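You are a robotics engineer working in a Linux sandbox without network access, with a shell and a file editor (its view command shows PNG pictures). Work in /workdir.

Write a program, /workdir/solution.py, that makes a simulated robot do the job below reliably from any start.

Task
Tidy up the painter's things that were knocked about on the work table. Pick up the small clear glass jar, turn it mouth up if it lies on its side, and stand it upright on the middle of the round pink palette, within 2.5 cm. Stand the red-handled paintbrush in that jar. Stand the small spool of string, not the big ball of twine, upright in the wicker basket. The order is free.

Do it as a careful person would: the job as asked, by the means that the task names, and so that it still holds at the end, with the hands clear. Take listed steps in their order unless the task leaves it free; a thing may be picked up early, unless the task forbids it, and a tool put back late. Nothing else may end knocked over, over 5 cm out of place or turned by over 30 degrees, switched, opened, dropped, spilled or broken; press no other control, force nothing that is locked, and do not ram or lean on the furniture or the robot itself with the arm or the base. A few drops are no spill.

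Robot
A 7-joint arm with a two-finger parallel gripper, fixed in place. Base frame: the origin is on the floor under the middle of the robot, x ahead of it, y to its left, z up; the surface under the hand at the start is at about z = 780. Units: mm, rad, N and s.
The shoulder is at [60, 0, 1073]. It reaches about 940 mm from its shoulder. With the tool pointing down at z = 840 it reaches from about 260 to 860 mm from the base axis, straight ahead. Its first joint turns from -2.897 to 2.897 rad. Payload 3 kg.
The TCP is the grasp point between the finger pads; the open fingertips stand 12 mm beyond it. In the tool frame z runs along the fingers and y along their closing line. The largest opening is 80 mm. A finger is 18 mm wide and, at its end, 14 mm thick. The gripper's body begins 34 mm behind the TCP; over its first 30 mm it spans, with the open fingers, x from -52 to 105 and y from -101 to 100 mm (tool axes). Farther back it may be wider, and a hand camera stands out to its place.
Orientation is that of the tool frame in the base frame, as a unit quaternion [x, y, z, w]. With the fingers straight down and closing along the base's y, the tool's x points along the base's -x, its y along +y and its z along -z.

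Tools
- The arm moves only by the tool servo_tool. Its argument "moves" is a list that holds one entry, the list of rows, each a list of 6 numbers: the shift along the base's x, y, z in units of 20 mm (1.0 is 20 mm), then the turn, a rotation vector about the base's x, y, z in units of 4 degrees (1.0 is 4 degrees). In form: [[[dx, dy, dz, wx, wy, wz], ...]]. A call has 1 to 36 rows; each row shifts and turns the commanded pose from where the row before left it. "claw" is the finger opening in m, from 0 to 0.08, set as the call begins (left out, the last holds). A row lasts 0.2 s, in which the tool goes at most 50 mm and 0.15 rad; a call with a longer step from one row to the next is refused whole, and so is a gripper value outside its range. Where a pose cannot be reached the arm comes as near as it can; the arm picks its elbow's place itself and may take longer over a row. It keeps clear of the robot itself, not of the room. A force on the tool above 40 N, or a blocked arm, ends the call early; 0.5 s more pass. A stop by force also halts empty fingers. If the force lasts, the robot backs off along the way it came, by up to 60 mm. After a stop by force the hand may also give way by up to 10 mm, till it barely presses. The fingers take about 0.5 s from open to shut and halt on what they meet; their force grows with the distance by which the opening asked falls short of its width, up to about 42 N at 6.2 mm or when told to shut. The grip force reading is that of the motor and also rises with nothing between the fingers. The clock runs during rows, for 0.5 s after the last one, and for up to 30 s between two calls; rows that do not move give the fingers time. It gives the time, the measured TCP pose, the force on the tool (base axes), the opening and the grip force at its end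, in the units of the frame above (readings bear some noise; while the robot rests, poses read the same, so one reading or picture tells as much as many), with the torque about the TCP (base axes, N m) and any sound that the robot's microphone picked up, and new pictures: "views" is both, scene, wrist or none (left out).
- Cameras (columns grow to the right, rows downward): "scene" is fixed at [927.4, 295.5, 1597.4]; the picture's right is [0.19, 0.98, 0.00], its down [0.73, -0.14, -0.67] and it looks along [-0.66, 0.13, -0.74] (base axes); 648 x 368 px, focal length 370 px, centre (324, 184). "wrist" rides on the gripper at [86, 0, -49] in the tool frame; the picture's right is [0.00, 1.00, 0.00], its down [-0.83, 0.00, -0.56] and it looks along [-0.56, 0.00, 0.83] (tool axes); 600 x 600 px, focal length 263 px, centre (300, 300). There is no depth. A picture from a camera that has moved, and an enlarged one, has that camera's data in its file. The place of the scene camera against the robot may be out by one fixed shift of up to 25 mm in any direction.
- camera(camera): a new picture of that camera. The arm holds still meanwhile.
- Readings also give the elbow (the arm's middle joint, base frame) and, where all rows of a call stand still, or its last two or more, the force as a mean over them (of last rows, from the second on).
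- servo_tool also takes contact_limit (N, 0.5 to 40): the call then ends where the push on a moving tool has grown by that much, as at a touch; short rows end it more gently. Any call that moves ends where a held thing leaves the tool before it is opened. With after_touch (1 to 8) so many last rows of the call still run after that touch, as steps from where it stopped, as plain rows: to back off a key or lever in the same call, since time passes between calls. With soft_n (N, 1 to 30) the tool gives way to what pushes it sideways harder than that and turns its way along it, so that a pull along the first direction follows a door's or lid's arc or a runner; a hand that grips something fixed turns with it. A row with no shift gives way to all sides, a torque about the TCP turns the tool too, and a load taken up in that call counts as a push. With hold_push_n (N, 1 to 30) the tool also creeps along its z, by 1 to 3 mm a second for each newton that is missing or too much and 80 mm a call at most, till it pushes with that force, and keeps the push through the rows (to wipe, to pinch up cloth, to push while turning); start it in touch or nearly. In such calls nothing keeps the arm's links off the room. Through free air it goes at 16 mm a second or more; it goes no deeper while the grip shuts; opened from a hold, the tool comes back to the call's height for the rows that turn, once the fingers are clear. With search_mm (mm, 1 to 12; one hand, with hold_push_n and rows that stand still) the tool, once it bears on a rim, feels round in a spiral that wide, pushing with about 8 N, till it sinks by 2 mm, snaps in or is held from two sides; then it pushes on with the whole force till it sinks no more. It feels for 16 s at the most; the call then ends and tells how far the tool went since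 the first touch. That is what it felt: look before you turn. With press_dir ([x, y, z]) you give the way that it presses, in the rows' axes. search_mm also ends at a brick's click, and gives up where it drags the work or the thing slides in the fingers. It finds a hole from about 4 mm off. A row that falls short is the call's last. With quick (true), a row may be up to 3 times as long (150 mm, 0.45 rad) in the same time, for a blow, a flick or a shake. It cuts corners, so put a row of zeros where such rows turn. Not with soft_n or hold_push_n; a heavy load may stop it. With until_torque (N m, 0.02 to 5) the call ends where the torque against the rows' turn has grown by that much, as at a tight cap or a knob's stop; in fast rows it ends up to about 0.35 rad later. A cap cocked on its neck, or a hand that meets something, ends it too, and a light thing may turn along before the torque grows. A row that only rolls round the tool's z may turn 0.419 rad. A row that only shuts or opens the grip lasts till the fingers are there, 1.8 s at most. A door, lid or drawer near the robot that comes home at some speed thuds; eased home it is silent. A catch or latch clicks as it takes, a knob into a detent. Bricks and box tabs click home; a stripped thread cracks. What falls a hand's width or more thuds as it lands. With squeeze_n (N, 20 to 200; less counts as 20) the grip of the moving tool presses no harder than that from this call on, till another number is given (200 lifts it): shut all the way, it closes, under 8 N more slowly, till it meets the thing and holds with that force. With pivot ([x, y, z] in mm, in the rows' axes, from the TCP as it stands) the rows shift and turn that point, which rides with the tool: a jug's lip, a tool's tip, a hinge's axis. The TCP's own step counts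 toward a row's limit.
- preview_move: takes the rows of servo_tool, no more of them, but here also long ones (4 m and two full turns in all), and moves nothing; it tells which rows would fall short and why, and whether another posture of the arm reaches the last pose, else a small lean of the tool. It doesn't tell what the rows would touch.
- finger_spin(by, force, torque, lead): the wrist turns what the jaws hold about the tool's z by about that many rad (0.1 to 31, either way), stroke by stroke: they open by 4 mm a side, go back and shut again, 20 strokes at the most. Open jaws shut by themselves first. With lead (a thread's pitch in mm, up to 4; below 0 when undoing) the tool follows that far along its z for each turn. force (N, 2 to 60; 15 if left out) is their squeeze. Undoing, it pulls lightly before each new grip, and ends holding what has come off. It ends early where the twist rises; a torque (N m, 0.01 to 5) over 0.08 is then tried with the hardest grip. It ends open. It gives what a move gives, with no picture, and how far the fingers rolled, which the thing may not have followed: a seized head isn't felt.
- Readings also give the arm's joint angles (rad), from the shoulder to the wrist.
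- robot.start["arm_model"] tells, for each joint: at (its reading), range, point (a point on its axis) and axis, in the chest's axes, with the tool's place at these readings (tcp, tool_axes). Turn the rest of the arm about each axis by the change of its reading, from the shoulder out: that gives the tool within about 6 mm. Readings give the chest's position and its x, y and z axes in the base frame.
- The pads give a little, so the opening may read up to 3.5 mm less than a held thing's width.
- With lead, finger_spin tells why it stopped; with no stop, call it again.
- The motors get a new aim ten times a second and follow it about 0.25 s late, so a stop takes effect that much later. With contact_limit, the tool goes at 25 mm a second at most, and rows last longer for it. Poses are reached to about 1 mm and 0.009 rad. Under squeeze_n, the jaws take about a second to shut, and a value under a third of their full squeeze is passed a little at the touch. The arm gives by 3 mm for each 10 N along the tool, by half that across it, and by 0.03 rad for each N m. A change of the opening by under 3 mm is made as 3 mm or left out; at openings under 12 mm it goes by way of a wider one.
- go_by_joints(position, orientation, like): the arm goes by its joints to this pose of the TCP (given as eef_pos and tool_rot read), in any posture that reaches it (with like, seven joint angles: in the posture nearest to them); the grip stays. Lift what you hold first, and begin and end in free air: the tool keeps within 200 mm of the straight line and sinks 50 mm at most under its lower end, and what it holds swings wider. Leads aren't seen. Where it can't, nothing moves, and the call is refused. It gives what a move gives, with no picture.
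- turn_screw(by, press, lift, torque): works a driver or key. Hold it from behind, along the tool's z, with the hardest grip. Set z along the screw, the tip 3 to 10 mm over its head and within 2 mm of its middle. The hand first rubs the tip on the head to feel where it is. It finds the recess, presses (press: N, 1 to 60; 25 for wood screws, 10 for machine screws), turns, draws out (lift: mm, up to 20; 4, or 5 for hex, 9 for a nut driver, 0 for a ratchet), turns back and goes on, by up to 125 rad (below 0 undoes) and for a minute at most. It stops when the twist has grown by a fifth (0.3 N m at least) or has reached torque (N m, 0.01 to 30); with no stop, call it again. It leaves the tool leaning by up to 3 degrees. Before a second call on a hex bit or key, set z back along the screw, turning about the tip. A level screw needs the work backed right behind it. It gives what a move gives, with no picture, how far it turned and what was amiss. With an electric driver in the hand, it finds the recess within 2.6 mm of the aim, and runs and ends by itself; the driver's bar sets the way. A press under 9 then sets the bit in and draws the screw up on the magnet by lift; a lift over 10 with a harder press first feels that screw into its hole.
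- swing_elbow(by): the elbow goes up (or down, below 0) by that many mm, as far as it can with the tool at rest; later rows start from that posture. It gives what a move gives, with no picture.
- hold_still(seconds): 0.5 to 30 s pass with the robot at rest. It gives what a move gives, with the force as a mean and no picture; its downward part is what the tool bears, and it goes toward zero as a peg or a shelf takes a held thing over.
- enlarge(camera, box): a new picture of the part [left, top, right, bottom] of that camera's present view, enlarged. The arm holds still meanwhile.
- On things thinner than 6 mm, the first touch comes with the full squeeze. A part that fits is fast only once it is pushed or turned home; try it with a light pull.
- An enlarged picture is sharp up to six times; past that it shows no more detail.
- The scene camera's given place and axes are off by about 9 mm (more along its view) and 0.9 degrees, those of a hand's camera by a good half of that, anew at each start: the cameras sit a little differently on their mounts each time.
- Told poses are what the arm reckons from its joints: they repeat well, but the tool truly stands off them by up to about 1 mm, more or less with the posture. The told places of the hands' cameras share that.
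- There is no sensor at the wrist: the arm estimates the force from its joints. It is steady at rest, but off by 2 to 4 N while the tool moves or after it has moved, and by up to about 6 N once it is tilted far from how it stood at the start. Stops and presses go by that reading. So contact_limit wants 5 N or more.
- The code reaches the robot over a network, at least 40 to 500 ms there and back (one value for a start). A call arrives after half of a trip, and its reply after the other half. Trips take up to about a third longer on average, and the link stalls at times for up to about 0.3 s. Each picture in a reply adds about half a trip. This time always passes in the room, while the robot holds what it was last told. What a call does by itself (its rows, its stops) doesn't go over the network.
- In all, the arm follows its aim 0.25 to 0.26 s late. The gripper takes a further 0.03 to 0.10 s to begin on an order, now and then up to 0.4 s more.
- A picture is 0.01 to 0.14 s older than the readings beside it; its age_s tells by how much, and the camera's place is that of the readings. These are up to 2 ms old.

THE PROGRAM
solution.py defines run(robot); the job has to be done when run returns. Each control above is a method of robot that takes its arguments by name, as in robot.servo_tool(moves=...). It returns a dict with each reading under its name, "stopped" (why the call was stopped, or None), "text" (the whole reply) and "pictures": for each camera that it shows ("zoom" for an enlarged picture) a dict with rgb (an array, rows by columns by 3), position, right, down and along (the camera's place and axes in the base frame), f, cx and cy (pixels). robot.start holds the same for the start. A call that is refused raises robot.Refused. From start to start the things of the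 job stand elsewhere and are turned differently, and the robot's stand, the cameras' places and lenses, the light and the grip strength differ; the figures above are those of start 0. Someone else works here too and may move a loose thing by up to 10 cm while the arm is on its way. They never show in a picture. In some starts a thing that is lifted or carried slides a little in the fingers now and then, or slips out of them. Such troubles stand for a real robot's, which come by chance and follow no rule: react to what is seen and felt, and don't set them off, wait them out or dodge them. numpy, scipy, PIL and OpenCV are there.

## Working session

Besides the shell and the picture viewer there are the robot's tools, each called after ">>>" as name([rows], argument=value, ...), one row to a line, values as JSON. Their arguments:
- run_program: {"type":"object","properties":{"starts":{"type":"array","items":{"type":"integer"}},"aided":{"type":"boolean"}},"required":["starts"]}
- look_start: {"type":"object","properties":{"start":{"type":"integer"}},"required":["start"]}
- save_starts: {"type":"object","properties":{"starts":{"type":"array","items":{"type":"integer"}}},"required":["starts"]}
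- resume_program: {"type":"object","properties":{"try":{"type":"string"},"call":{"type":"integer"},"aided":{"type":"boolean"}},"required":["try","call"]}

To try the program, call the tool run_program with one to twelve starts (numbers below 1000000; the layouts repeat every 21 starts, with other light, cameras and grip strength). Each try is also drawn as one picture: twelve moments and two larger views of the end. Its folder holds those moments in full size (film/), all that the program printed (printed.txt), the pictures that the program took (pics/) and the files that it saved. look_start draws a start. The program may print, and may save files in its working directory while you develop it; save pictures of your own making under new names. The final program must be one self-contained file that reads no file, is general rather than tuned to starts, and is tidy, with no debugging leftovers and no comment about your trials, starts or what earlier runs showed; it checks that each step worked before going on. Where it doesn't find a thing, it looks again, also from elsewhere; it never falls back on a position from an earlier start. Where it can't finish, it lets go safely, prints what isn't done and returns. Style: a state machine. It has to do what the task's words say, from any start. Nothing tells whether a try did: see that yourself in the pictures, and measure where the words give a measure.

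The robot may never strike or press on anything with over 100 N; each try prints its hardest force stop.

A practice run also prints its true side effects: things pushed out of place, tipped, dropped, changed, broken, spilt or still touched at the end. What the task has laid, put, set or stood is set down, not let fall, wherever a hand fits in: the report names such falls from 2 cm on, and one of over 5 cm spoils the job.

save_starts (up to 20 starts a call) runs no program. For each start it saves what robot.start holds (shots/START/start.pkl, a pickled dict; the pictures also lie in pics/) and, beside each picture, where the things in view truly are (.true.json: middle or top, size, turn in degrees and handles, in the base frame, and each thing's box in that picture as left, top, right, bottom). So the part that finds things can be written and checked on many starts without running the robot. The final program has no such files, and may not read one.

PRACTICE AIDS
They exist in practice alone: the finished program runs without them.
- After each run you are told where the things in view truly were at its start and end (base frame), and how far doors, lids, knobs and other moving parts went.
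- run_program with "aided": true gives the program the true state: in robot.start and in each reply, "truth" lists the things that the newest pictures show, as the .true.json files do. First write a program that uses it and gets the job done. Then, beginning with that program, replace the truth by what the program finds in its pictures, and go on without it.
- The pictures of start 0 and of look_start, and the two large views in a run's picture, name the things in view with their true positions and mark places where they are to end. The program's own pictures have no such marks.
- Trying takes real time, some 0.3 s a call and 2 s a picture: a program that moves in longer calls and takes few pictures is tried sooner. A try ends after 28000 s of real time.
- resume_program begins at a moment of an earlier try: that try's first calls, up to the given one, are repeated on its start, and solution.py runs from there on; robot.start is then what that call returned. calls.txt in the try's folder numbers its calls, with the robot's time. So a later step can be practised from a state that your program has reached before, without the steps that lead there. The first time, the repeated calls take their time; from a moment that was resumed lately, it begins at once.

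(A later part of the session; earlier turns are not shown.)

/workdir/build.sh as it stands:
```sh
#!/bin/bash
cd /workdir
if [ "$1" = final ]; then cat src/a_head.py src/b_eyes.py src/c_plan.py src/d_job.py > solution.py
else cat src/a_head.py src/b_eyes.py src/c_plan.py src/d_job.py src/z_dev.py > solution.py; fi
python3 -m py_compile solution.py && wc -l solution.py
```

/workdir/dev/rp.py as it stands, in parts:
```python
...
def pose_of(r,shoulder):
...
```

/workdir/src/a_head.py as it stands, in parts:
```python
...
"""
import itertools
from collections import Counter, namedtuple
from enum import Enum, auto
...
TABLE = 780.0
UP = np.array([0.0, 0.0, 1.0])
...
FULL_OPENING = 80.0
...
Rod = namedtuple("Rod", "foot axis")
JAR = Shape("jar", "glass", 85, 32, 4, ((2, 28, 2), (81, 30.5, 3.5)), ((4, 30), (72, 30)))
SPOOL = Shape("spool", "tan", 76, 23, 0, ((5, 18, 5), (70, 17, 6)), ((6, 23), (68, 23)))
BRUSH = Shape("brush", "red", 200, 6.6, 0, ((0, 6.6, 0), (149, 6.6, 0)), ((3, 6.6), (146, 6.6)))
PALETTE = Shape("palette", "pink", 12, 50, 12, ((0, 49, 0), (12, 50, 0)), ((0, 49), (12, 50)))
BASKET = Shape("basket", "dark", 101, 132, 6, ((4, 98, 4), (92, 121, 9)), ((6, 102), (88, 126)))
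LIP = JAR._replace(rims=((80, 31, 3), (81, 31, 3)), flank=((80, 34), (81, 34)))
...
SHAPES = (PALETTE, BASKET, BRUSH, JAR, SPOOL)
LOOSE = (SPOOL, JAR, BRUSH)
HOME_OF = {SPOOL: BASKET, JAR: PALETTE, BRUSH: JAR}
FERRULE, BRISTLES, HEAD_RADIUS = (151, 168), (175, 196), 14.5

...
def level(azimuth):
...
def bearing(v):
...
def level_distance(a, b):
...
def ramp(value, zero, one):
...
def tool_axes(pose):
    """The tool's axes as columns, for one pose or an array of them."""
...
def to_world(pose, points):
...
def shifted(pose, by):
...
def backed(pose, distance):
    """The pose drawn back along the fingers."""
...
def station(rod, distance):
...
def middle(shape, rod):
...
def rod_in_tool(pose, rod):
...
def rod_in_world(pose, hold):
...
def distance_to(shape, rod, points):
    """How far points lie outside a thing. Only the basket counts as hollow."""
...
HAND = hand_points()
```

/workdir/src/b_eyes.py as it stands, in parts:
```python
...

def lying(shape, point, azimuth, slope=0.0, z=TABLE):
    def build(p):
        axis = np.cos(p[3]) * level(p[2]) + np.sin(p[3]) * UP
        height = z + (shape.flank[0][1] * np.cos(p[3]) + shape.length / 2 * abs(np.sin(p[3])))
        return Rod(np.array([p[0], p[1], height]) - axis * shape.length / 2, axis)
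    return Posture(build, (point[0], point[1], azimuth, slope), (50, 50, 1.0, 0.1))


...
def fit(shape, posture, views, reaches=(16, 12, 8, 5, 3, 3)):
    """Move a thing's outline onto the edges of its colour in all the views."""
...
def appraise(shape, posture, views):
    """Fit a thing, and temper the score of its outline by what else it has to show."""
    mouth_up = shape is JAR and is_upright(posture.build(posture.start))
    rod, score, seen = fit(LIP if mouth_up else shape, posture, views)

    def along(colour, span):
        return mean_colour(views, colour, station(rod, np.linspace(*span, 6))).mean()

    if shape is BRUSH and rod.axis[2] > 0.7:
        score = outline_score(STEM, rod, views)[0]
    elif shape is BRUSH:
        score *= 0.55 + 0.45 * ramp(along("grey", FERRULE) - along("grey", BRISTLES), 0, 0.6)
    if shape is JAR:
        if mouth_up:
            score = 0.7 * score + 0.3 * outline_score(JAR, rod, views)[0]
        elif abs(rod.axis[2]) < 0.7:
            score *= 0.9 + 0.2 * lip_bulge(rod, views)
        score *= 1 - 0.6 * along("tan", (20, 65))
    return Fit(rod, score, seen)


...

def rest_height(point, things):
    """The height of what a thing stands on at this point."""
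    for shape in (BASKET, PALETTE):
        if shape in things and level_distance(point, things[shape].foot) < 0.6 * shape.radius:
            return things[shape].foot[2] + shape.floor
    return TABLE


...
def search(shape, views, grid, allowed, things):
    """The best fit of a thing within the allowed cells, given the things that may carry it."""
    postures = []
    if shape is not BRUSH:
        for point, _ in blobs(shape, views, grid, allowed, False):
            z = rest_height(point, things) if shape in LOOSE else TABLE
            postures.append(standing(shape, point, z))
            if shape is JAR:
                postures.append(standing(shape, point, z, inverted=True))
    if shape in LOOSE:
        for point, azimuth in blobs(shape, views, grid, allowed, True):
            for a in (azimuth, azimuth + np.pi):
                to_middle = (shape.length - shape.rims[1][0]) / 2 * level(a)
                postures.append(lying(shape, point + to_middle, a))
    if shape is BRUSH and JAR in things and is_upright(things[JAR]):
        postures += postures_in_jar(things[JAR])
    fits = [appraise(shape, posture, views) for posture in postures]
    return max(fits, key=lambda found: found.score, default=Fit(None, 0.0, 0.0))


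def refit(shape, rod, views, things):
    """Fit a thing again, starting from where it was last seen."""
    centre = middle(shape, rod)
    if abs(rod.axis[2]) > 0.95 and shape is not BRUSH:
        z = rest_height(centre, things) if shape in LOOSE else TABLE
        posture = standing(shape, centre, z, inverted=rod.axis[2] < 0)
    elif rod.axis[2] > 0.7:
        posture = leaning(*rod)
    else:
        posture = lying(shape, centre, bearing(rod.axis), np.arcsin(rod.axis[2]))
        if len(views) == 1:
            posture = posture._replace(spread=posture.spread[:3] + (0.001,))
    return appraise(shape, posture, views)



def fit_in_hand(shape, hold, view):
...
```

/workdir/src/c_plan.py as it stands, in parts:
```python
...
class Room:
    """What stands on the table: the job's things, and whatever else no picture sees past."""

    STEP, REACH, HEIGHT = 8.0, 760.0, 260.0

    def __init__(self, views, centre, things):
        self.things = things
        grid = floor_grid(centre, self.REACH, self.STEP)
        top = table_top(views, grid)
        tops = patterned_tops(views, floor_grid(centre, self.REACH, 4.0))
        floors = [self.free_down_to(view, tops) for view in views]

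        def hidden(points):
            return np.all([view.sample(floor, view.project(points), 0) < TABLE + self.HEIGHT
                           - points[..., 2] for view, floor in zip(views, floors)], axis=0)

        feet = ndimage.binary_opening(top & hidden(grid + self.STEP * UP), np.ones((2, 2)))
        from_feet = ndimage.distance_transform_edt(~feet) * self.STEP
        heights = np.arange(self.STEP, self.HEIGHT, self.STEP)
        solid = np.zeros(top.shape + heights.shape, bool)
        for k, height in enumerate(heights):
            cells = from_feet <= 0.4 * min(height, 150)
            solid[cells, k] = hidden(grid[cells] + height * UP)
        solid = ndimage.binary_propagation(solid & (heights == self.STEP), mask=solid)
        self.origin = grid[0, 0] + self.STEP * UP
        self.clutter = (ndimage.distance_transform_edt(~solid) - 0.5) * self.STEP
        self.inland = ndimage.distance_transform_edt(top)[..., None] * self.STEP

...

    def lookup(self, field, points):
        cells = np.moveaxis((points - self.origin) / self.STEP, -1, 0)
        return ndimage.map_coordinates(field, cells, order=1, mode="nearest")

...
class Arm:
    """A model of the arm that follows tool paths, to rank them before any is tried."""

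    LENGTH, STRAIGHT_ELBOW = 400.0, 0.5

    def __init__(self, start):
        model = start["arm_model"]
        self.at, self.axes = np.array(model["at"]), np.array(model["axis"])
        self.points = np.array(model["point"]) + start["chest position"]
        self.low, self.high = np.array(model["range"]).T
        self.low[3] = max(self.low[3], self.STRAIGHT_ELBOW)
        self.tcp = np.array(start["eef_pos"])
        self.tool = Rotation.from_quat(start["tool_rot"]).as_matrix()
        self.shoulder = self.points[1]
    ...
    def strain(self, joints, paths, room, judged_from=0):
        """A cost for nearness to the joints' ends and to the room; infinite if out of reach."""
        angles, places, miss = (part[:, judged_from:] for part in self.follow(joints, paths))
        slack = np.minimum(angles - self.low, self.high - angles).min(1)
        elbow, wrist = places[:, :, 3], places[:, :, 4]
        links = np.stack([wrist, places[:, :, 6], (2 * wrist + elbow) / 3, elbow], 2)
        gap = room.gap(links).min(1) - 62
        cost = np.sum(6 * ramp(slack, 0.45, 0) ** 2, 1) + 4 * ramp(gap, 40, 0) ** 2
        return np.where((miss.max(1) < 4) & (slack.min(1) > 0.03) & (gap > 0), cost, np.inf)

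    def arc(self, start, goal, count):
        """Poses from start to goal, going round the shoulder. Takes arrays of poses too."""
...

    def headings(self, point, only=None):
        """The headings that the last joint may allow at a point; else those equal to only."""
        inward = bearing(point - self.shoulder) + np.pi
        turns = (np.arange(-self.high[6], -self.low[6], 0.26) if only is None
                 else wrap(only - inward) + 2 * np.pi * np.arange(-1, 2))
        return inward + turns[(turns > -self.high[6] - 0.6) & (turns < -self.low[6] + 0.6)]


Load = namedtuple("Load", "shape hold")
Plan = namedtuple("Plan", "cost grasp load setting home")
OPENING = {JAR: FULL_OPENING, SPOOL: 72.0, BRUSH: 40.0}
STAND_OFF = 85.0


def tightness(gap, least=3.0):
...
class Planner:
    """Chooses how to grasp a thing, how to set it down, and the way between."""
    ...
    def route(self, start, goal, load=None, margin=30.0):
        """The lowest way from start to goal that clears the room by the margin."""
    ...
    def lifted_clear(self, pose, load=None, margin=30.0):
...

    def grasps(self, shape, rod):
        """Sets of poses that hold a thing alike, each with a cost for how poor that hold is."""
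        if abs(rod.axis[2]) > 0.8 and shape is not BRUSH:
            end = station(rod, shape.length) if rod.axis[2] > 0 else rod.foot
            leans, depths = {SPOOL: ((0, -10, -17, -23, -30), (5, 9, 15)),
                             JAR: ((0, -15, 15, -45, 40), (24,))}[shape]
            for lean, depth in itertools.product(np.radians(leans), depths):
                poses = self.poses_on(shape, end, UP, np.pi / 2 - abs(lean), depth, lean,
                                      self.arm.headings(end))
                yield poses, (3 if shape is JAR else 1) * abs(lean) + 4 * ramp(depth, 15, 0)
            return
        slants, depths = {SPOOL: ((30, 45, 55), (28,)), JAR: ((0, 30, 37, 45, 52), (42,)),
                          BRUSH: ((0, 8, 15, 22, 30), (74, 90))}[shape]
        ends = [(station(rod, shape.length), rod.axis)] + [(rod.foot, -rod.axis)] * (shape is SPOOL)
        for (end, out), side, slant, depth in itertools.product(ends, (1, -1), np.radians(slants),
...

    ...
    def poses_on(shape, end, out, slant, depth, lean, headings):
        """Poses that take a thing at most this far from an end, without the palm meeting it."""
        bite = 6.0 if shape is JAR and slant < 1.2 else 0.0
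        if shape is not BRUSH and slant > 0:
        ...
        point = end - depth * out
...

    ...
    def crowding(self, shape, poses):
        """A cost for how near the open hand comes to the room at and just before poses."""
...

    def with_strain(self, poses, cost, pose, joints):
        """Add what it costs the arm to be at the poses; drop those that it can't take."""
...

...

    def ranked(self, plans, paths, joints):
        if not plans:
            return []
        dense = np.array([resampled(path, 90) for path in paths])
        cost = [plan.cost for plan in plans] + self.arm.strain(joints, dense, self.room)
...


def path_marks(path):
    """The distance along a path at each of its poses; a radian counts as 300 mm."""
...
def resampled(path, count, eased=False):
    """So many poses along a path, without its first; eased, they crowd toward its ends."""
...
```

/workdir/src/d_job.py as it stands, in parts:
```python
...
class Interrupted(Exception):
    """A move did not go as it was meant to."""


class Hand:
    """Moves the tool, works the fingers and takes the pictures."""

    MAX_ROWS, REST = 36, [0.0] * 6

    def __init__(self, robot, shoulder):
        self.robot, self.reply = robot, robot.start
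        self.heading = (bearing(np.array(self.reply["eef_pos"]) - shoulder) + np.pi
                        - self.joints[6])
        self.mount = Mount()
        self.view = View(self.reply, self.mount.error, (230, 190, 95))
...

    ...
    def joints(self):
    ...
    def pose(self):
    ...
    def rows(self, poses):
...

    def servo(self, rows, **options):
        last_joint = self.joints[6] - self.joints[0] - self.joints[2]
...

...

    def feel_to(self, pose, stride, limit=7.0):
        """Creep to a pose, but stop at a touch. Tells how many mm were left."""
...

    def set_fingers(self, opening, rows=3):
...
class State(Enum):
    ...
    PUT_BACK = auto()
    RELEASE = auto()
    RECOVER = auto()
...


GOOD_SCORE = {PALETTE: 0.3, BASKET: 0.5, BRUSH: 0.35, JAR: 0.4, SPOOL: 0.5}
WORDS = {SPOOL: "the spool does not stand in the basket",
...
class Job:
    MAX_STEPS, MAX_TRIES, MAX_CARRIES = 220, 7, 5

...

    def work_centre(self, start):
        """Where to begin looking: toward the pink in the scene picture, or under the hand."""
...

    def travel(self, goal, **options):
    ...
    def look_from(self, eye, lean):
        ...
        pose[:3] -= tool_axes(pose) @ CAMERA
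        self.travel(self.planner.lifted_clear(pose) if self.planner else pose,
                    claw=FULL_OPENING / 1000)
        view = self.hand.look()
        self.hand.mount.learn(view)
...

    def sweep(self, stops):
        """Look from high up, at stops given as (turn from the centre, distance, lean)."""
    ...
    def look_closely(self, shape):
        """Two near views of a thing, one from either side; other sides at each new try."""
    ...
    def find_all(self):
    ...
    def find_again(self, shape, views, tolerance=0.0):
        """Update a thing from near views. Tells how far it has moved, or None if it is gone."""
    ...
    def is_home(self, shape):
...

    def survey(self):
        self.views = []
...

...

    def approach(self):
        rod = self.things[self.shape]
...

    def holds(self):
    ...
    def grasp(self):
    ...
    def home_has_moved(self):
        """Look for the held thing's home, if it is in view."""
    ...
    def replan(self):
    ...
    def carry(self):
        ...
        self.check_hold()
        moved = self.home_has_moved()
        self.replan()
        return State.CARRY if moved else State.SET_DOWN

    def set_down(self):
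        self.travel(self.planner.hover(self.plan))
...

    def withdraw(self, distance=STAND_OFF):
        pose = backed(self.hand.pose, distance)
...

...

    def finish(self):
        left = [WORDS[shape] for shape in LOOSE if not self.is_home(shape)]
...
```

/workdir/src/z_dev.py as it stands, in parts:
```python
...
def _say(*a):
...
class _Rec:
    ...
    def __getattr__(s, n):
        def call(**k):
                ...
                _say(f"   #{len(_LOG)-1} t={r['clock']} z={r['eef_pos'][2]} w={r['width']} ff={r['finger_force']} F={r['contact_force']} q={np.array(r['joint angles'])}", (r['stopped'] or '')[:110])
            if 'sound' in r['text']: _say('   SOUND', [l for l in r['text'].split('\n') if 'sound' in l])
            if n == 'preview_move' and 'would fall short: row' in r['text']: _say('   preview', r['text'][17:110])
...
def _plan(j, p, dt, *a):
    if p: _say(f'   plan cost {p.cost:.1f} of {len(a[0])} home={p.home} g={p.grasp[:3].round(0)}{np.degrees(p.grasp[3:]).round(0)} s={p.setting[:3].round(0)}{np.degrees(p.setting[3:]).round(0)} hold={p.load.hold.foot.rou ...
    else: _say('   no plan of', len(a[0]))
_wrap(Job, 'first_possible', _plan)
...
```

```bash
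cd /workdir && cp -r src /tmp/src_ctx3_a && python3 - <<'E'
import re
def sub(path,old,new,cnt=1):
    s=open(path).read()
    assert s.count(old)>=1,(path,old)
    assert cnt!=1 or s.count(old)==1,(path,old,s.count(old))
    open(path,'w').write(s.replace(old,new))
B,C,D='src/b_eyes.py','src/c_plan.py','src/d_job.py'
# ---- eyes
sub(B,'''def lying(shape, point, azimuth, slope=0.0, z=TABLE):''','''def lying(shape, point, azimuth, slope=0.0, z=TABLE, play=0.1):''')
sub(B,'''(50, 50, 1.0, 0.1))''','''(50, 50, 1.0, play))''')
sub(B,'''    rod, score, seen = fit(LIP if mouth_up else shape, posture, views)
''','''    rod, score, seen = fit(LIP if mouth_up else shape, posture, views)
    if shape is JAR and -0.06 < rod.axis[2] < 0.13:
        flat = lying(JAR, middle(JAR, rod), bearing(rod.axis), JAR_SLOPE, play=0.001)
        rod, score, seen = fit(JAR, flat, views, (5, 3, 3))
''')
sub('src/a_head.py','''FERRULE, BRISTLES''','''JAR_SLOPE = 0.02
FERRULE, BRISTLES''')
sub(B,'''                postures.append(lying(shape, point + to_middle, a))''','''                postures.append(lying(shape, point + to_middle, a, z=bed_height(point, things)))''')
sub(B,'''        posture = lying(shape, centre, bearing(rod.axis), np.arcsin(rod.axis[2]))
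        if len(views) == 1:
            posture = posture._replace(spread=posture.spread[:3] + (0.001,))
    return appraise(shape, posture, views)


''','''        posture = lying(shape, centre, bearing(rod.axis), np.arcsin(rod.axis[2]),
                        bed_height(centre, things), 0.1 if len(views) > 1 else 0.001)
    return appraise(shape, posture, views)

''')
sub(B,'''def rest_height(point, things):
    """The height of what a thing stands on at this point."""
    for shape in (BASKET, PALETTE):
        if shape in things and level_distance(point, things[shape].foot) < 0.6 * shape.radius:
            return things[shape].foot[2] + shape.floor
    return TABLE
''','''def rest_height(point, things, bases=(BASKET, PALETTE)):
    """The height of what a thing stands on at this point."""
    for shape in bases:
        if shape in things and level_distance(point, things[shape].foot) < 0.65 * shape.radius:
            return things[shape].foot[2] + shape.floor
    return TABLE


def bed_height(point, things):
    """The height of what the lower end of a lying thing rests on."""
    return rest_height(point, things, (BASKET,))
''')
# ---- room
sub(C,'''    STEP, REACH, HEIGHT = 8.0, 760.0, 260.0

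    def __init__(self, views, centre, things):''','''    STEP, REACH, HEIGHT, LOW = 8.0, 760.0, 260.0, 110.0

    def __init__(self, views, centre, things, earlier=None):
        """Low things may have been moved since the earlier map; tall ones stay where they are."""''')
sub(C,'''        solid = ndimage.binary_propagation(solid & (heights == self.STEP), mask=solid)
''','''        self.solid = ndimage.binary_propagation(solid & (heights == self.STEP), mask=solid)
        if earlier:
            self.solid &= earlier.solid | (heights < self.LOW)
''')
sub(C,'distance_transform_edt(~solid)','distance_transform_edt(~self.solid)')
sub(C,'''    def lookup(self, field, points):''','''    def with_thing(self, shape, rod):
        room = copy.copy(self)
        room.things = {**self.things, shape: rod}
        return room

    def lookup(self, field, points):''')
sub('src/a_head.py','import itertools\n','import copy\nimport itertools\n')
# ---- arm
sub(C,'''    LENGTH, STRAIGHT_ELBOW = 400.0, 0.5
''','''    LENGTH, STRAIGHT_ELBOW = 400.0, 0.5
    MAST = np.array([-160.0, 175.0, 0.0])
''')
sub(C,'''        cost = np.sum(6 * ramp(slack, 0.45, 0) ** 2, 1) + 4 * ramp(gap, 40, 0) ** 2
''','''        cost = (np.sum(6 * ramp(slack, 0.45, 0) ** 2, 1) + 4 * ramp(gap, 40, 0) ** 2
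                + 6 * ramp(level_distance(elbow, self.MAST).min(1), 160, 90) ** 2)
''')
sub(C,'''    def headings(self, point, only=None):''','''    def rest_pose(self, pose):
        """An easy pose high over the table, on the same side of the robot as the given one."""
        azimuth = bearing(pose[:3] - self.shoulder)
        return np.array([*(self.shoulder + 450 * level(azimuth))[:2], TABLE + 360,
                         azimuth + np.pi, -0.1])

    def rest_joints(self, pose):
        return [bearing(pose[:3] - self.shoulder), self.at[1], 0, self.at[3], 0, self.at[5], 0]

    def headings(self, point, only=None):''')
# ---- planner
sub(C,'''STAND_OFF = 85.0
''','''STAND_OFF = 85.0
RETREAT = {JAR: STAND_OFF, SPOOL: STAND_OFF, BRUSH: 110.0}
''')
sub(C,'''    def grasps(self, shape, rod):''','''    def way_out(self, pose, retreat):
        """The way of the empty hand: back along the fingers, then up to rest."""
        return self.route(backed(pose, retreat), self.arm.rest_pose(pose))

    def grasps(self, shape, rod):''')
sub(C,'bite = 6.0 if','bite = 4.0 if')
s=open(C).read()
a=s.index('    def with_strain('); b=s.index('    def ranked(')
s=s[:a]+'''    def with_strain(self, poses, cost, pose, joints, rise=0.0, retreat=0.0):
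        """Add what it costs the arm to be over, at and behind the poses; drop what it can't do."""
        poses, cost = poses[np.isfinite(cost)], cost[np.isfinite(cost)]
        if len(poses):
            over = shifted(poses, rise * UP)
            paths = np.hstack([self.arm.arc(pose, over, 16), self.arm.arc(over, poses, 3),
                               self.arm.arc(poses, backed(poses, retreat), 3)])
            cost = cost + self.arm.strain(joints, paths, self.room, 15)
        return poses[np.isfinite(cost)], cost[np.isfinite(cost)]

    def easy_settings(self, load, home, pose, joints):
        return self.with_strain(*self.settings(load, home), pose, joints,
                                self.hover_height(load.shape, home), RETREAT[load.shape])

    def plans(self, shape, home, pose, joints):
        """Ways to move a thing, about the best first, each with the whole path of the hand."""
        rod, plans = self.room.things[shape], []
        for grasps, flaw in self.grasps(shape, rod):
            load = Load(shape, rod_in_tool(grasps[0], rod))
            if shape is SPOOL and load.hold.axis[2] > 0:
                load = Load(shape, Rod(station(load.hold, shape.length), -load.hold.axis))
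            cost = flaw + self.crowding(shape, grasps)
            if shape is BRUSH:
                cost += tightness(distance_to(shape, rod, to_world(grasps, HAND)).min(1) + 6)
            grasps, grasp_cost = self.with_strain(grasps, cost, pose, joints, 30, STAND_OFF)
            if not len(grasps):
                continue
            settings, set_cost = self.easy_settings(load, home, pose, joints)
            cost = (grasp_cost[:, None] + set_cost + 0.1 * np.abs(grasps[:, None, 3] - pose[3])
                    + 0.5 * np.abs(grasps[:, None, 3] - settings[:, 3]))
            for g, s in zip(*np.unravel_index(np.argsort(cost, axis=None)[:8], cost.shape)):
                plans.append(Plan(cost[g, s], grasps[g], load, settings[s], home))
        plans.sort(key=lambda plan: plan.cost)
        for first in range(0, min(len(plans), 96), 24):
            batch = plans[first:first + 24]
            yield from self.ranked(batch, [
                np.vstack([self.route(pose, backed(plan.grasp, STAND_OFF)), plan.grasp,
                           self.delivery(plan.grasp, plan)]) for plan in batch], joints)

    def replans(self, plan, pose, joints):
        """Ways to set down what is held, best first, each with the rest of the path."""
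        settings, cost = self.easy_settings(plan.load, plan.home, pose, joints)
        cost += 1.5 * np.abs(settings[:, 3] - plan.setting[3])
        plans = [plan._replace(cost=cost[k], setting=settings[k]) for k in np.argsort(cost)[:12]]
        return self.ranked(plans, [self.delivery(pose, other) for other in plans], joints)

    def delivery(self, start, plan):
        shape, hold = plan.load
        after = Planner(self.arm, self.room.with_thing(shape, rod_in_world(plan.setting, hold)))
        return np.vstack([self.route(start, self.hover(plan), plan.load, 20), plan.setting,
                          after.way_out(plan.setting, RETREAT[shape])])

    @staticmethod
    def hover_height(shape, home):
        return 20 + (HOME_OF[shape].length if home else 0)

    def hover(self, plan):
        """The pose from which the thing goes straight down to its place."""
        return shifted(plan.setting, self.hover_height(plan.load.shape, plan.home) * UP)

'''+s[b:]
s=s.replace('resampled(path, 90)','resampled(path, 110)')
open(C,'w').write(s)
E
cat > dev/t4.py <<'E'
exec(open('/workdir/dev/rp.py').read())
d,st,r=pickle.load(open('/tmp/c7.pkl','rb')); room=Room.__new__(Room); room.__dict__=d; things=room.things
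arm=Arm(st); P=Planner(arm,room); pose=pose_of(r,arm.shoulder); J=np.array(r['joint angles'])
t=time.time()
for p,path in itertools.islice(P.plans(BRUSH,True,pose,J),6): print(p.cost.round(1),p.grasp[:3].round(),np.degrees(p.grasp[3:]).round(),np.degrees(p.setting[3:]).round(),path[:,2].max().round(),path_marks(path)[-1].round(),time.time()-t)
E
python3 dev/t4.py
```

```text
6.6 [325. 197. 794.] [392.   0.] [294.  90.] 1140.0 2663.0 1.6035630702972412
6.5 [325. 197. 794.] [392.   0.] [279.  90.] 1140.0 2667.0 1.6038715839385986
8.5 [338. 205. 794.] [392.   0.] [279.  90.] 1140.0 2682.0 1.6040396690368652
9.5 [338. 205. 794.] [392.   0.] [294.  90.] 1140.0 2678.0 1.6041715145111084
13.1 [338. 205. 794.] [212.  -0.] [309. -90.] 1140.0 2110.0 1.6043059825897217
13.3 [338. 205. 794.] [212.  -0.] [100. -90.] 1140.0 1896.0 1.60443115234375
```

```bash
cd /workdir && python3 - <<'E'
def sub(path,old,new):
    s=open(path).read()
    assert s.count(old)==1,(path,old,s.count(old))
    open(path,'w').write(s.replace(old,new))
def between(path,a,b,new):
    s=open(path).read(); i=s.index(a); j=s.index(b,i) if b else len(s)
    open(path,'w').write(s[:i]+new+s[j:])
C,D='src/c_plan.py','src/d_job.py'
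open(C,'a').write('''

def thinned(path, count):
    """At most so many poses of a path, its corners among them."""
    while len(path) > count:
        bend = np.linalg.norm(np.diff(path, 2, axis=0) * (1, 1, 1, 300, 300), axis=1)
        path = np.delete(path, 1 + np.argmin(bend), axis=0)
    return path
''')
sub(D,'''    """A move did not go as it was meant to."""
''','''    """A move did not go as it was meant to."""


class FellShort(Interrupted):
    """The arm could not take the pose that it was sent to."""
''')
sub(D,'''        self.robot, self.reply = robot, robot.start
        self.heading = (bearing(np.array(self.reply["eef_pos"]) - shoulder) + np.pi
                        - self.joints[6])
''','''        self.robot, self.reply = robot, robot.start
        self.heading = (bearing(np.array(self.reply["eef_pos"]) - shoulder) + np.pi
                        - self.joints[6])
''')
between(D,'    def servo(self','    def feel_to(','''    def call(self, control, **arguments):
        """Run a control that moves the arm. Tells why it was stopped, if it was."""
        heading, twist = self.pose[3], self.joints @ self.TWIST
        try:
            self.reply = control(**arguments)
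        except self.robot.Refused as refusal:
            raise Interrupted(str(refusal)) from refusal
        self.heading = heading + self.joints @ self.TWIST - twist
        return self.reply["stopped"]

    def servo(self, rows, **options):
        return self.call(self.robot.servo_tool, moves=[rows], **options)

    def raise_elbow(self):
        self.call(self.robot.swing_elbow, by=150)

    def go_by_joints(self, pose, like):
        orientation = Rotation.from_matrix(tool_axes(pose)).as_quat()
        if stopped := self.call(self.robot.go_by_joints, position=pose[:3].tolist(),
                                orientation=orientation.tolist(), like=np.array(like).tolist()):
            raise Interrupted(stopped)
        self.heading = pose[3]

    def can_follow(self, path):
        try:
            preview = self.robot.preview_move(moves=[self.rows(thinned(path, self.MAX_ROWS))])
        except self.robot.Refused:
            return False
        return not str(preview.get("would fall short", "")).startswith("row")

    def glide(self, path, stride=32.0, **options):
        """Go along a path, by at most about this many mm in a row."""
        path = np.vstack([self.pose, path])
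        poses = resampled(path, int(path_marks(path)[-1] / stride) + 2, eased=True)
        for part in np.array_split(poses, (len(poses) - 1) // self.MAX_ROWS + 1):
            if stopped := self.servo(self.rows(part), **options):
                raise Interrupted(stopped)
            if path_marks(np.array([self.pose, part[-1]]))[-1] > 14:
                raise FellShort("the arm fell short")

''')
sub(D,'''    MAX_ROWS, REST = 36, [0.0] * 6
''','''    MAX_ROWS, REST = 36, [0.0] * 6
    TWIST = np.array([1, 0, 1, 0, 0, 0, -1])
''')
between(D,'    RELEASE = auto()','GOOD_SCORE =','''    LET_GO = auto()
    RELEASE = auto()
    RECOVER = auto()
    UNWIND = auto()
    FINISH = auto()
    END = auto()


AFTER_TROUBLE = {State.RECOVER: State.UNWIND, State.UNWIND: State.LET_GO,
                 State.PUT_BACK: State.LET_GO, State.LET_GO: State.FINISH}
''')
between(D,'    MAX_STEPS, MAX_TRIES','    def work_centre','''    MAX_TRIES, MAX_CARRIES, MAX_TROUBLES = 8, 5, 30

    def __init__(self, robot):
        self.arm = Arm(robot.start)
        self.hand = Hand(robot, self.arm.shoulder)
        self.centre = self.work_centre(robot.start)
        self.things, self.views, self.tries = {}, [], Counter()
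        self.planner = self.shape = self.plan = self.load = None
        self.carries = self.troubles = 0

    def run(self):
        state = State.SURVEY
        while state is not State.END:
            try:
                state = getattr(self, state.name.lower())()
            except Interrupted as trouble:
                print(f"{state.name.lower()} was interrupted: {trouble}")
                self.troubles += 1
                state = AFTER_TROUBLE.get(state, State.RECOVER)

''')
sub(D,'''        self.travel(self.planner.lifted_clear(pose) if self.planner else pose,
                    claw=FULL_OPENING / 1000)
''','''        with contextlib.suppress(FellShort):
            self.travel(self.planner.lifted_clear(pose) if self.planner else pose,
                        claw=FULL_OPENING / 1000)
''')
sub('src/a_head.py','import copy\n','import contextlib\nimport copy\n')
between(D,'    def survey(self):','    def approach(self):','''    def is_due(self, shape):
        """Whether a thing can be moved now. The brush has to be out while the jar is moved."""
        if shape not in self.things or HOME_OF[shape] not in self.things:
            return False
        if shape is BRUSH:
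            return self.is_home(JAR) != self.is_home(BRUSH)
        return not self.is_home(shape) and not (shape is JAR and self.is_home(BRUSH))

    def in_the_way(self):
        """The loose things that lie close to the chosen thing or to its home."""
        places = np.array([middle(shape, self.things[shape])
                           for shape in (self.shape, HOME_OF[self.shape])])
        return [shape for shape in LOOSE
                if shape in self.things and shape is not self.shape and not self.is_home(shape)
                and distance_to(shape, self.things[shape], places).min() < 70]

    def map_room(self):
        earlier = self.planner and self.planner.room
        self.planner = Planner(self.arm, Room(self.views, self.centre, self.things, earlier))

    def survey(self):
        self.views = []
        self.sweep([(-0.6, 430, -0.2), (-0.1, 520, 0.0), (0.1, 320, -0.33), (0.6, 430, -0.2)])
        self.find_all()
        if len(self.things) < len(SHAPES):
            self.sweep([(-1.1, 460, -0.15), (-0.35, 590, 0.05), (0.35, 590, 0.05),
                        (1.1, 460, -0.15)])
            self.find_all()
        self.map_room()
        return State.CHOOSE

    def choose(self):
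        due = [shape for shape in LOOSE if self.is_due(shape) and self.tries[shape] < self.MAX_TRIES]
        if not due:
            self.tries[None] += 1
            unsure = len(self.things) < len(SHAPES) and self.tries[None] < 2
            return State.SURVEY if unsure else State.FINISH
        self.shape = min(due, key=lambda shape: self.tries[shape] // 3)
        self.tries[self.shape] += 1
        return State.INSPECT

    def inspect(self):
        for shape in (HOME_OF[self.shape], self.shape):
            if self.find_again(shape, self.look_closely(shape)) is None:
                del self.things[shape]
                return State.SURVEY
        if not self.is_due(self.shape):
            return State.CHOOSE
        self.map_room()
        return State.PREPARE

    def first_possible(self, ways):
        return next((plan for plan, path in itertools.islice(ways, 12)
                     if self.hand.can_follow(path)), None)

    def prepare(self):
        """Plan to take the thing home; else to clear its way, or to lay it somewhere handier."""
        errands = [(shape, False) for shape in self.in_the_way() + [self.shape]]
        if self.shape is not BRUSH or self.is_home(JAR):
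            errands.insert(0, (self.shape, True))
        for self.shape, home in errands:
            self.plan = self.first_possible(
                self.planner.plans(self.shape, home, self.hand.pose, self.hand.joints))
            if self.plan:
                return State.APPROACH
        return State.CHOOSE

''')
sub(D,'''        moved = self.home_has_moved()
        self.replan()
''','''        moved = self.home_has_moved()
        if self.plan.home and self.shape is BRUSH and not self.is_home(JAR):
            return State.PUT_BACK
        self.replan()
''')
between(D,'    def withdraw(self','    def finish(self):','''    def withdraw(self, retreat):
        way = self.planner.way_out(self.hand.pose, retreat)
        self.hand.glide(way[:2], 14)
        self.hand.glide(way[2:])
        if abs(self.hand.joints[2]) > 1.2:
            with contextlib.suppress(Interrupted):
                self.hand.go_by_joints(way[-1], self.arm.rest_joints(way[-1]))

    def release(self):
        self.things[self.shape] = rod_in_world(self.hand.pose, self.load.hold)
        self.hand.set_fingers(OPENING[self.shape], 5)
        self.load = None
        self.withdraw(RETREAT[self.shape])
        return State.SURVEY

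    def recover(self):
        if self.troubles > self.MAX_TROUBLES:
            return State.LET_GO
        if self.load and self.holds():
            self.hand.glide(self.planner.lifted_clear(self.hand.pose, self.load), 10)
            return State.CARRY
        self.load = None
        self.hand.set_fingers(OPENING.get(self.shape, FULL_OPENING))
        if self.planner:
            self.withdraw(50)
        return State.SURVEY

    def unwind(self):
        """Get the arm out of a posture in which it is stuck."""
        self.hand.raise_elbow()
        with contextlib.suppress(FellShort):
            self.hand.glide(shifted(self.hand.pose, max(TABLE + 300 - self.hand.pose[2], 0) * UP), 14)
        if self.load and self.holds():
            return State.CARRY
        rest = self.arm.rest_pose(self.hand.pose)
        self.hand.go_by_joints(rest, self.arm.rest_joints(rest))
        return State.SURVEY

    def let_go(self):
        """The last resort: lower what is held until it bears on something, and leave it."""
        if self.load and self.holds():
            self.hand.feel_to(shifted(self.hand.pose, (TABLE - self.hand.pose[2]) * UP), 4)
            self.hand.set_fingers(OPENING[self.shape], 5)
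        self.load = None
        self.hand.glide(backed(self.hand.pose, STAND_OFF), 14)
        return State.FINISH if self.troubles > self.MAX_TROUBLES else State.RECOVER

''')
sub('src/z_dev.py','''    if p: _say(f'   plan cost {p.cost:.1f} of {len(a[0])} home''','''    if p: _say(f'   plan cost {p.cost:.1f} {p.load.shape.name} home''')
sub('src/z_dev.py',"""_say('   no plan of', len(a[0]))""","""_say('   no plan')""")
sub('src/z_dev.py',"""            if 'sound' in r['text']""","""            if n in ('go_by_joints', 'swing_elbow'): _say('   JOINTS', n, np.array(r['joint angles']), r['eef_pos'], r['stopped'])
            if 'out of reach' in r['text']: _say('   SHORT', [l for l in r['text'].split('\\n') if 'out of reach' in l][0][48:])
            if 'sound' in r['text']""")
E
./build.sh
```

```text
1616 solution.py
```

>>> run_program(starts=[6,7,13,14,16,17], aided=true)

```text
start 6: the program ran to its end; ended at 225 s after 122 calls; force stops 0; side effects: none; picture: runs/009_start6/film.png
truly, at the start (base frame, mm): brush jar middle [499.0, -64.0, 811.0], turned 175.0 degrees; round palette middle [523.0, 79.0, 786.0], turned 3.0 degrees; string spool middle [462.0, 307.0, 818.0], turned 175.0 degrees; wicker basket top [965.0, 14.0, 786.0], turned -2.0 degrees; wash brush middle [369.0, -14.0, 786.0], turned -110.0 degrees; wash brush jar top [498.0, -103.0, 810.0], turned 175.0 degrees; twine ball middle [490.0, -186.0, 829.0], turned 90.0 degrees
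truly, at the end (base frame, mm): brush jar middle [523.0, 79.0, 834.0], turned 145.0 degrees; round palette middle [523.0, 79.0, 786.0], turned 3.0 degrees; string spool middle [925.0, 14.0, 824.0], turned 176.0 degrees; wicker basket top [965.0, 14.0, 786.0], turned -2.0 degrees; wash brush middle [523.0, 79.0, 896.0], turned -118.0 degrees; wash brush jar top [523.0, 79.0, 796.0], turned 145.0 degrees; twine ball middle [490.0, -186.0, 829.0], turned 90.0 degrees
truly, parts that move: stickered laptop lid turns from 0 (shut) to 135 (open) degrees: 107 at the start, 107 to 107 on the way, 107 at the end
Done.

start 7: the program ran to its end; ended at 269 s after 149 calls; force stops 0; side effects: none; picture: runs/009_start7/film.png
truly, at the start (base frame, mm): brush jar middle [499.0, -14.0, 811.0], turned 175.0 degrees; round palette middle [602.0, 83.0, 786.0], turned -134.0 degrees; string spool middle [365.0, 336.0, 818.0], turned 11.0 degrees; wicker basket top [895.0, 5.0, 786.0], turned 96.0 degrees; wash brush middle [348.0, 209.0, 786.0], turned -148.0 degrees; wash brush jar top [498.0, -53.0, 810.0], turned 175.0 degrees; twine ball middle [490.0, -136.0, 829.0], turned 90.0 degrees
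truly, at the end (base frame, mm): brush jar middle [606.0, 87.0, 834.0], turned 100.0 degrees; round palette middle [602.0, 83.0, 786.0], turned -134.0 degrees; string spool middle [893.0, 10.0, 824.0], turned -11.0 degrees; wicker basket top [895.0, 5.0, 786.0], turned 96.0 degrees; wash brush middle [605.0, 90.0, 896.0], turned -133.0 degrees; wash brush jar top [606.0, 87.0, 796.0], turned 100.0 degrees; card set middle [605.0, 433.0, 828.0], turned 117.0 degrees; card set middle [599.0, 437.0, 825.0], turned 112.0 degrees; card set middle [595.0, 436.0, 822.0], turned 120.0 degrees; card set middle [590.0, 438.0, 819.0], turned 108.0 degrees; card set middle [588.0, 443.0, 816.0], turned 116.0 degrees; paperback book middle [593.0, 415.0, 797.0], turned 110.0 degrees; twine offcut middle [410.0, 504.0, 782.0]
truly, parts that move: stickered laptop lid turns from 0 (shut) to 135 (open) degrees: 107 at the start, 107 to 107 on the way, 107 at the end
carry was interrupted: stopped in row 15: the held thing left the tool; the commanded pose is now the measured one
Done.

start 13: the program ran to its end; ended at 389 s after 196 calls; force stops 0; side effects: twine spool tipped; picture: runs/009_start13/film.png
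truly, at the start (base frame, mm): brush jar middle [468.0, 374.0, 811.0], turned -143.0 degrees; round palette middle [356.0, 516.0, 786.0], turned -127.0 degrees; string spool middle [114.0, 508.0, 818.0], turned -124.0 degrees; wicker basket top [648.0, 552.0, 786.0], turned -43.0 degrees; wash brush middle [370.0, 353.0, 786.0], turned -125.0 degrees; wash brush jar top [495.0, 347.0, 810.0], turned -143.0 degrees; twine offcut middle [40.0, 681.0, 782.0]
truly, at the end (base frame, mm): brush jar middle [356.0, 518.0, 834.0], turned 149.0 degrees; round palette middle [356.0, 516.0, 786.0], turned -127.0 degrees; string spool middle [614.0, 509.0, 809.0], turned 141.0 degrees; wicker basket top [648.0, 551.0, 786.0], turned -43.0 degrees; wash brush middle [356.0, 519.0, 896.0], turned 102.0 degrees; wash brush jar top [356.0, 518.0, 796.0], turned 149.0 degrees; wicker basket middle [648.0, 551.0, 830.0], turned -43.0 degrees; twine ball middle [549.0, 285.0, 829.0], turned 135.0 degrees; stickered laptop lid middle [937.0, 343.0, 876.0], turned to 107.0 degrees (shut 0.0, open 135.0)
truly, parts that move: stickered laptop lid turns from 0 (shut) to 135 (open) degrees: 107 at the start, 107 to 107 on the way, 107 at the end
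carry was interrupted: stopped in row 4: the held thing left the tool; the commanded pose is now the measured one
set_down was interrupted: the hand met something
Not done: the spool does not stand in the basket

start 14: the program ran to its end; ended at 217 s after 119 calls; force stops 0; side effects: none; picture: runs/009_start14/film.png
truly, at the start (base frame, mm): brush jar middle [505.0, 343.0, 811.0], turned -140.0 degrees; round palette middle [440.0, 532.0, 786.0], turned 144.0 degrees; string spool middle [56.0, 480.0, 818.0], turned -129.0 degrees; wicker basket top [738.0, 482.0, 786.0], turned 141.0 degrees; wash brush middle [342.0, 216.0, 786.0], turned -40.0 degrees; wash brush jar top [531.0, 315.0, 810.0], turned -140.0 degrees; twine ball middle [584.0, 250.0, 829.0], turned 135.0 degrees
truly, at the end (base frame, mm): brush jar middle [439.0, 534.0, 834.0], turned 146.0 degrees; round palette middle [440.0, 532.0, 786.0], turned 144.0 degrees; string spool middle [729.0, 478.0, 824.0], turned -139.0 degrees; wicker basket top [738.0, 482.0, 786.0], turned 141.0 degrees; wash brush middle [439.0, 534.0, 896.0], turned 62.0 degrees; wash brush jar top [439.0, 534.0, 796.0], turned 146.0 degrees; twine offcut middle [75.0, 646.0, 782.0]
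truly, parts that move: stickered laptop lid turns from 0 (shut) to 135 (open) degrees: 107 at the start, 107 to 107 on the way, 107 at the end
set_down was interrupted: the hand met something
Done.

start 16: the program ran to its end; ended at 311 s after 146 calls; force stops 0; side effects: none; picture: runs/009_start16/film.png
truly, at the start (base frame, mm): brush jar middle [469.0, 307.0, 811.0], turned -140.0 degrees; round palette middle [150.0, 479.0, 786.0], turned 114.0 degrees; string spool middle [6.0, 667.0, 818.0], turned 132.0 degrees; wicker basket top [750.0, 585.0, 786.0], turned -135.0 degrees; wash brush middle [221.0, 374.0, 786.0], turned 62.0 degrees; wash brush jar top [496.0, 280.0, 810.0], turned -140.0 degrees; twine ball middle [549.0, 215.0, 829.0], turned 135.0 degrees
truly, at the end (base frame, mm): brush jar middle [151.0, 479.0, 834.0], turned 172.0 degrees; round palette middle [150.0, 480.0, 786.0], turned 114.0 degrees; string spool middle [721.0, 559.0, 824.0], turned 152.0 degrees; wicker basket top [750.0, 585.0, 786.0], turned -135.0 degrees; wash brush middle [221.0, 374.0, 786.0], turned 62.0 degrees; wash brush jar top [151.0, 479.0, 796.0], turned 172.0 degrees; twine offcut middle [40.0, 611.0, 782.0]; paperback book middle [232.0, 677.0, 797.0], turned 155.0 degrees; card set middle [214.0, 691.0, 819.0], turned 153.0 degrees; card set middle [219.0, 694.0, 822.0], turned 165.0 degrees; card set middle [221.0, 697.0, 825.0], turned 157.0 degrees; card set middle [209.0, 694.0, 816.0], turned 161.0 degrees; card set middle [228.0, 698.0, 828.0], turned 162.0 degrees; class timetable middle [255.0, 725.0, 808.0], its own corners [[362.0, 758.0, 791.0], [205.0, 823.0, 789.0], [148.0, 690.0, 814.0], [305.0, 623.0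, 814.0]], 100% lying open; twine ball middle [549.0, 215.0, 829.0], turned 135.0 degrees
truly, parts that move: stickered laptop lid turns from 0 (shut) to 135 (open) degrees: 107 at the start, 107 to 107 on the way, 107 at the end
Not done: the brush does not stand in the jar

start 17: the program ran to its end; ended at 202 s after 117 calls; force stops 0; side effects: none; picture: runs/009_start17/film.png
truly, at the start (base frame, mm): brush jar middle [434.0, 343.0, 811.0], turned -140.0 degrees; round palette middle [375.0, 473.0, 786.0], turned 21.0 degrees; string spool middle [325.0, 585.0, 818.0], turned -127.0 degrees; wicker basket top [614.0, 600.0, 786.0], turned -146.0 degrees; wash brush middle [65.0, 380.0, 786.0], turned -44.0 degrees; wash brush jar top [461.0, 315.0, 810.0], turned -140.0 degrees; twine ball middle [514.0, 250.0, 829.0], turned 135.0 degrees
truly, at the end (base frame, mm): brush jar middle [375.0, 475.0, 834.0], turned 164.0 degrees; round palette middle [376.0, 473.0, 786.0], turned 21.0 degrees; string spool middle [610.0, 598.0, 824.0], turned -119.0 degrees; wicker basket top [614.0, 600.0, 786.0], turned -146.0 degrees; wash brush middle [377.0, 474.0, 896.0], turned 140.0 degrees; wash brush jar top [375.0, 475.0, 796.0], turned 164.0 degrees; twine offcut middle [5.0, 646.0, 782.0]
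truly, parts that move: stickered laptop lid turns from 0 (shut) to 135 (open) degrees: 107 at the start, 107 to 107 on the way, 107 at the end
set_down was interrupted: the hand met something
Done.
```

```bash
cd /workdir && dev/sum.sh 009 | cut -c1-170 | head -150
```

```text
===== 009_start6
PREP#16 plan cost 11.2 spool home=True g=[462. 308. 851.][352. -23.] s=[926. 14. 857.][345. -23.]
PREP#53 plan cost 3.3 jar home=True g=[500. -34. 815.][269. -36.] s=[526. 77. 864.][309. 53.]
PREP#90 plan cost 5.2 brush home=True g=[359. -44. 796.][70. -30.] s=[524. 89. 927.][86. 60.]
GRAS#93 hold sc 0.98 d=6 [109. -0. 72.] 62.0 w=12.5 at [358. -44. 817.] err [-0.21 -1.49 -1.63] tilt3 mine92
SET_#103 hold sc 0.89 d=5 [104. -0. 70.] 63.5 w=12.5 at [524. 93. 1028.] err [-0.47 -3.54 7.4] tilt92 mine1
SURV#114 refit brush 0.57 seen 4.0 [524. 79. 903.] [-0. 0.01 1.] err [0.58 0.2 7.04] tilt90 | tops 206 198 119 116 252 253 248
===== 009_start7
PREP#16 plan cost 4.1 spool home=True g=[363. 339. 841.][333. -17.] s=[893. 8. 847.][345. -17.]
CARR#26 #27 z=1112.8 w=0.0 F=[-0.8, 0.2, -0.7] stopped in row 15: the held thing left the tool; the commanded pose is now the measured one
CARR#26 !! carry stopped in row 15: the held thing left the tool; the commanded pose is now the measured one
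SURV#30 refit spool 0.02 seen 2.0 [374. 351. 818.] [0. 0. 1.] err [-72.03 -11.42 0.] tilt0
PREP#46 plan cost 4.0 spool home=True g=[445. 365. 841.][343. -17.] s=[892. 9. 847.][345. -17.]
PREP#83 plan cost 2.8 jar home=True g=[500. 18. 814.][269. -44.] s=[602. 84. 862.][264. 45.]
CARR#93 refit palette 1.00 seen 0.5 [601. 90. 786.] [0. 0. 1.] err [-1.34 7.05 0.] tilt0
SET_#96 refit palette 1.00 seen 0.5 [601. 90. 786.] [0. 0. 1.] err [-1. 7.04 0.] tilt0
PREP#120 plan cost 13.2 brush home=True g=[338. 206. 794.][212. -0.] s=[603. 96. 906.][294. -90.]
SURV#141 search jar 0.56 seen 1.1 [487. 719. 811.] [0.52 0.86 0.02] err [-118.84 632.38 -23.16] tilt0 | tops 354 221 189 122 114 231 231
===== 009_start13
PREP#16 plan cost 3.2 spool home=True g=[114. 510. 841.][383. -10.] s=[646. 551. 847.][387. -10.]
CARR#26 #27 z=915.3 w=0.0 F=[-0.7, 0.6, -0.7] stopped in row 4: the held thing left the tool; the commanded pose is now the measured one
CARR#26 !! carry stopped in row 4: the held thing left the tool; the commanded pose is now the measured one
PREP#46 plan cost 3.2 spool home=True g=[111. 514. 841.][399. -10.] s=[647. 551. 847.][402. -10.]
SET_#59 #62 z=952.7 w=0.0 F=[1.3, 0.4, -0.6] stopped in row 4: the held thing left the tool; the commanded pose is now the measured one
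SET_#59 !! set_down the hand met something
SURV#65 refit spool -0.00 seen 3.4 [111. 514. 818.] [0. 0. 1.] err [-503. 5.18 9.] tilt90
PREP#81 no plan
PREP#81 no plan
PREP#89 plan cost 2.9 jar home=True g=[448. 396. 814.][313. -44.] s=[359. 516. 862.][315. 45.]
SURV#110 search spool 0.72 seen 2.3 [619. 515. 813.] [-0.64 -0.76 0.1] err [4.92 6.16 3.54] tilt90
PREP#126 plan cost 2.5 brush home=True g=[352. 328. 796.][415. -30.] s=[363. 513. 927.][315. 60.]
RELE#144 JOINTS go_by_joints [1. -0.28 0.03 2.17 0. 1.34 -0.01] [289.1, 386.9, 1140.2] None
SURV#148 search spool 0.69 seen 2.2 [620. 517. 812.] [-0.63 -0.78 0.08] err [6.3 8.29 2.93] tilt90
INSP#156 search spool 0.50 seen 2.0 [628. 526. 811.] [0.64 0.77 -0.05] err [13.71 16.75 1.73] tilt90
PREP#164 no plan
PREP#164 no plan
PREP#172 no plan
PREP#172 no plan
INSP#172 search spool 0.57 seen 2.0 [626. 524. 811.] [0.62 0.78 -0.06] err [11.63 14.7 2.3] tilt90
PREP#180 no plan
PREP#180 no plan
INSP#180 search spool 0.52 seen 2.0 [628. 526. 811.] [0.64 0.77 -0.05] err [13.78 16.65 2.01] tilt90
PREP#188 no plan
PREP#188 no plan
PREP#196 no plan
PREP#196 no plan | tops 279 198 189 144 114 252 251
===== 009_start14
PREP#16 plan cost 4.0 spool home=True g=[55. 479. 841.][360. -17.] s=[735. 480. 847.][365. -17.]
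SET_#30 #33 z=911.3 w=0.0 F=[0.1, -0.2, 0.5] stopped in row 13: the held thing left the tool; the commanded pose is now the measured one
SET_#30 !! set_down the hand met something
SURV#36 refit spool 0.17 seen 2.0 [55. 469. 818.] [0. 0. 1.] err [-674.03 -8.91 -6.] tilt0
PREP#52 plan cost 3.2 jar home=True g=[485. 362. 814.][314. -51.] s=[441. 530. 861.][309. 38.]
PREP#89 plan cost 1.7 brush home=True g=[365. 196. 796.][139. -22.] s=[442. 526. 925.][294. 68.]
RELE#107 JOINTS go_by_joints [0.9 -0.27 0.04 2.17 0.01 1.35 -0.01] [326.4, 363.3, 1140.3] None | tops 339 189 120 113 290 290
===== 009_start16
PREP#16 plan cost 10.8 spool home=True g=[6. 667. 851.][364. -23.] s=[719. 559. 857.][384. -23.]
PREP#53 plan cost 3.0 jar home=True g=[449. 327. 814.][314. -44.] s=[152. 478. 862.][334. 45.]
PREP#90 no plan
PREP#90 no plan
PREP#98 no plan
PREP#98 no plan
PREP#106 no plan
PREP#106 no plan
INSP#106 refit jar 0.50 seen 1.9 [148. 479. 834.] [0. 0. 1.] err [-2.78 -0.33 0.5] tilt0
INSP#106 search jar 0.50 seen 1.9 [148. 479. 834.] [0. 0. 1.] err [-2.78 -0.35 0.5] tilt0
PREP#114 no plan
PREP#114 no plan
PREP#122 no plan
PREP#122 no plan
PREP#130 no plan
PREP#130 no plan
PREP#138 no plan
PREP#138 no plan
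PREP#146 no plan
PREP#146 no plan | tops 303 198 235 154
===== 009_start17
PREP#16 plan cost 3.3 spool home=True g=[324. 586. 841.][395. -10.] s=[611. 598. 847.][406. -10.]
SET_#29 #32 z=877.4 w=0.0 F=[1.4, -2.1, 1.0] stopped in row 21: the held thing left the tool; the commanded pose is now the measured one
SET_#29 !! set_down the hand met something
SURV#35 refit spool 0.03 seen 3.8 [329. 587. 818.] [0. 0. 1.] err [-280.78 -11.31 -6.] tilt0
PREP#51 plan cost 3.2 jar home=True g=[412. 365. 815.][314. -36.] s=[378. 472. 864.][326. 53.]
PREP#88 plan cost 8.5 brush home=True g=[86. 360. 795.][316. 15.] s=[369. 482. 924.][311. -75.]
SURV#109 search jar 0.50 seen 4.0 [375. 477. 834.] [0. 0. 1.] err [0.14 1.8 0.5] tilt0
SURV#109 refit jar 0.50 seen 4.0 [375. 477. 834.] [0. 0. 1.] err [0.15 1.81 0.5] tilt0 | tops 194 189 123 116 249 249
```

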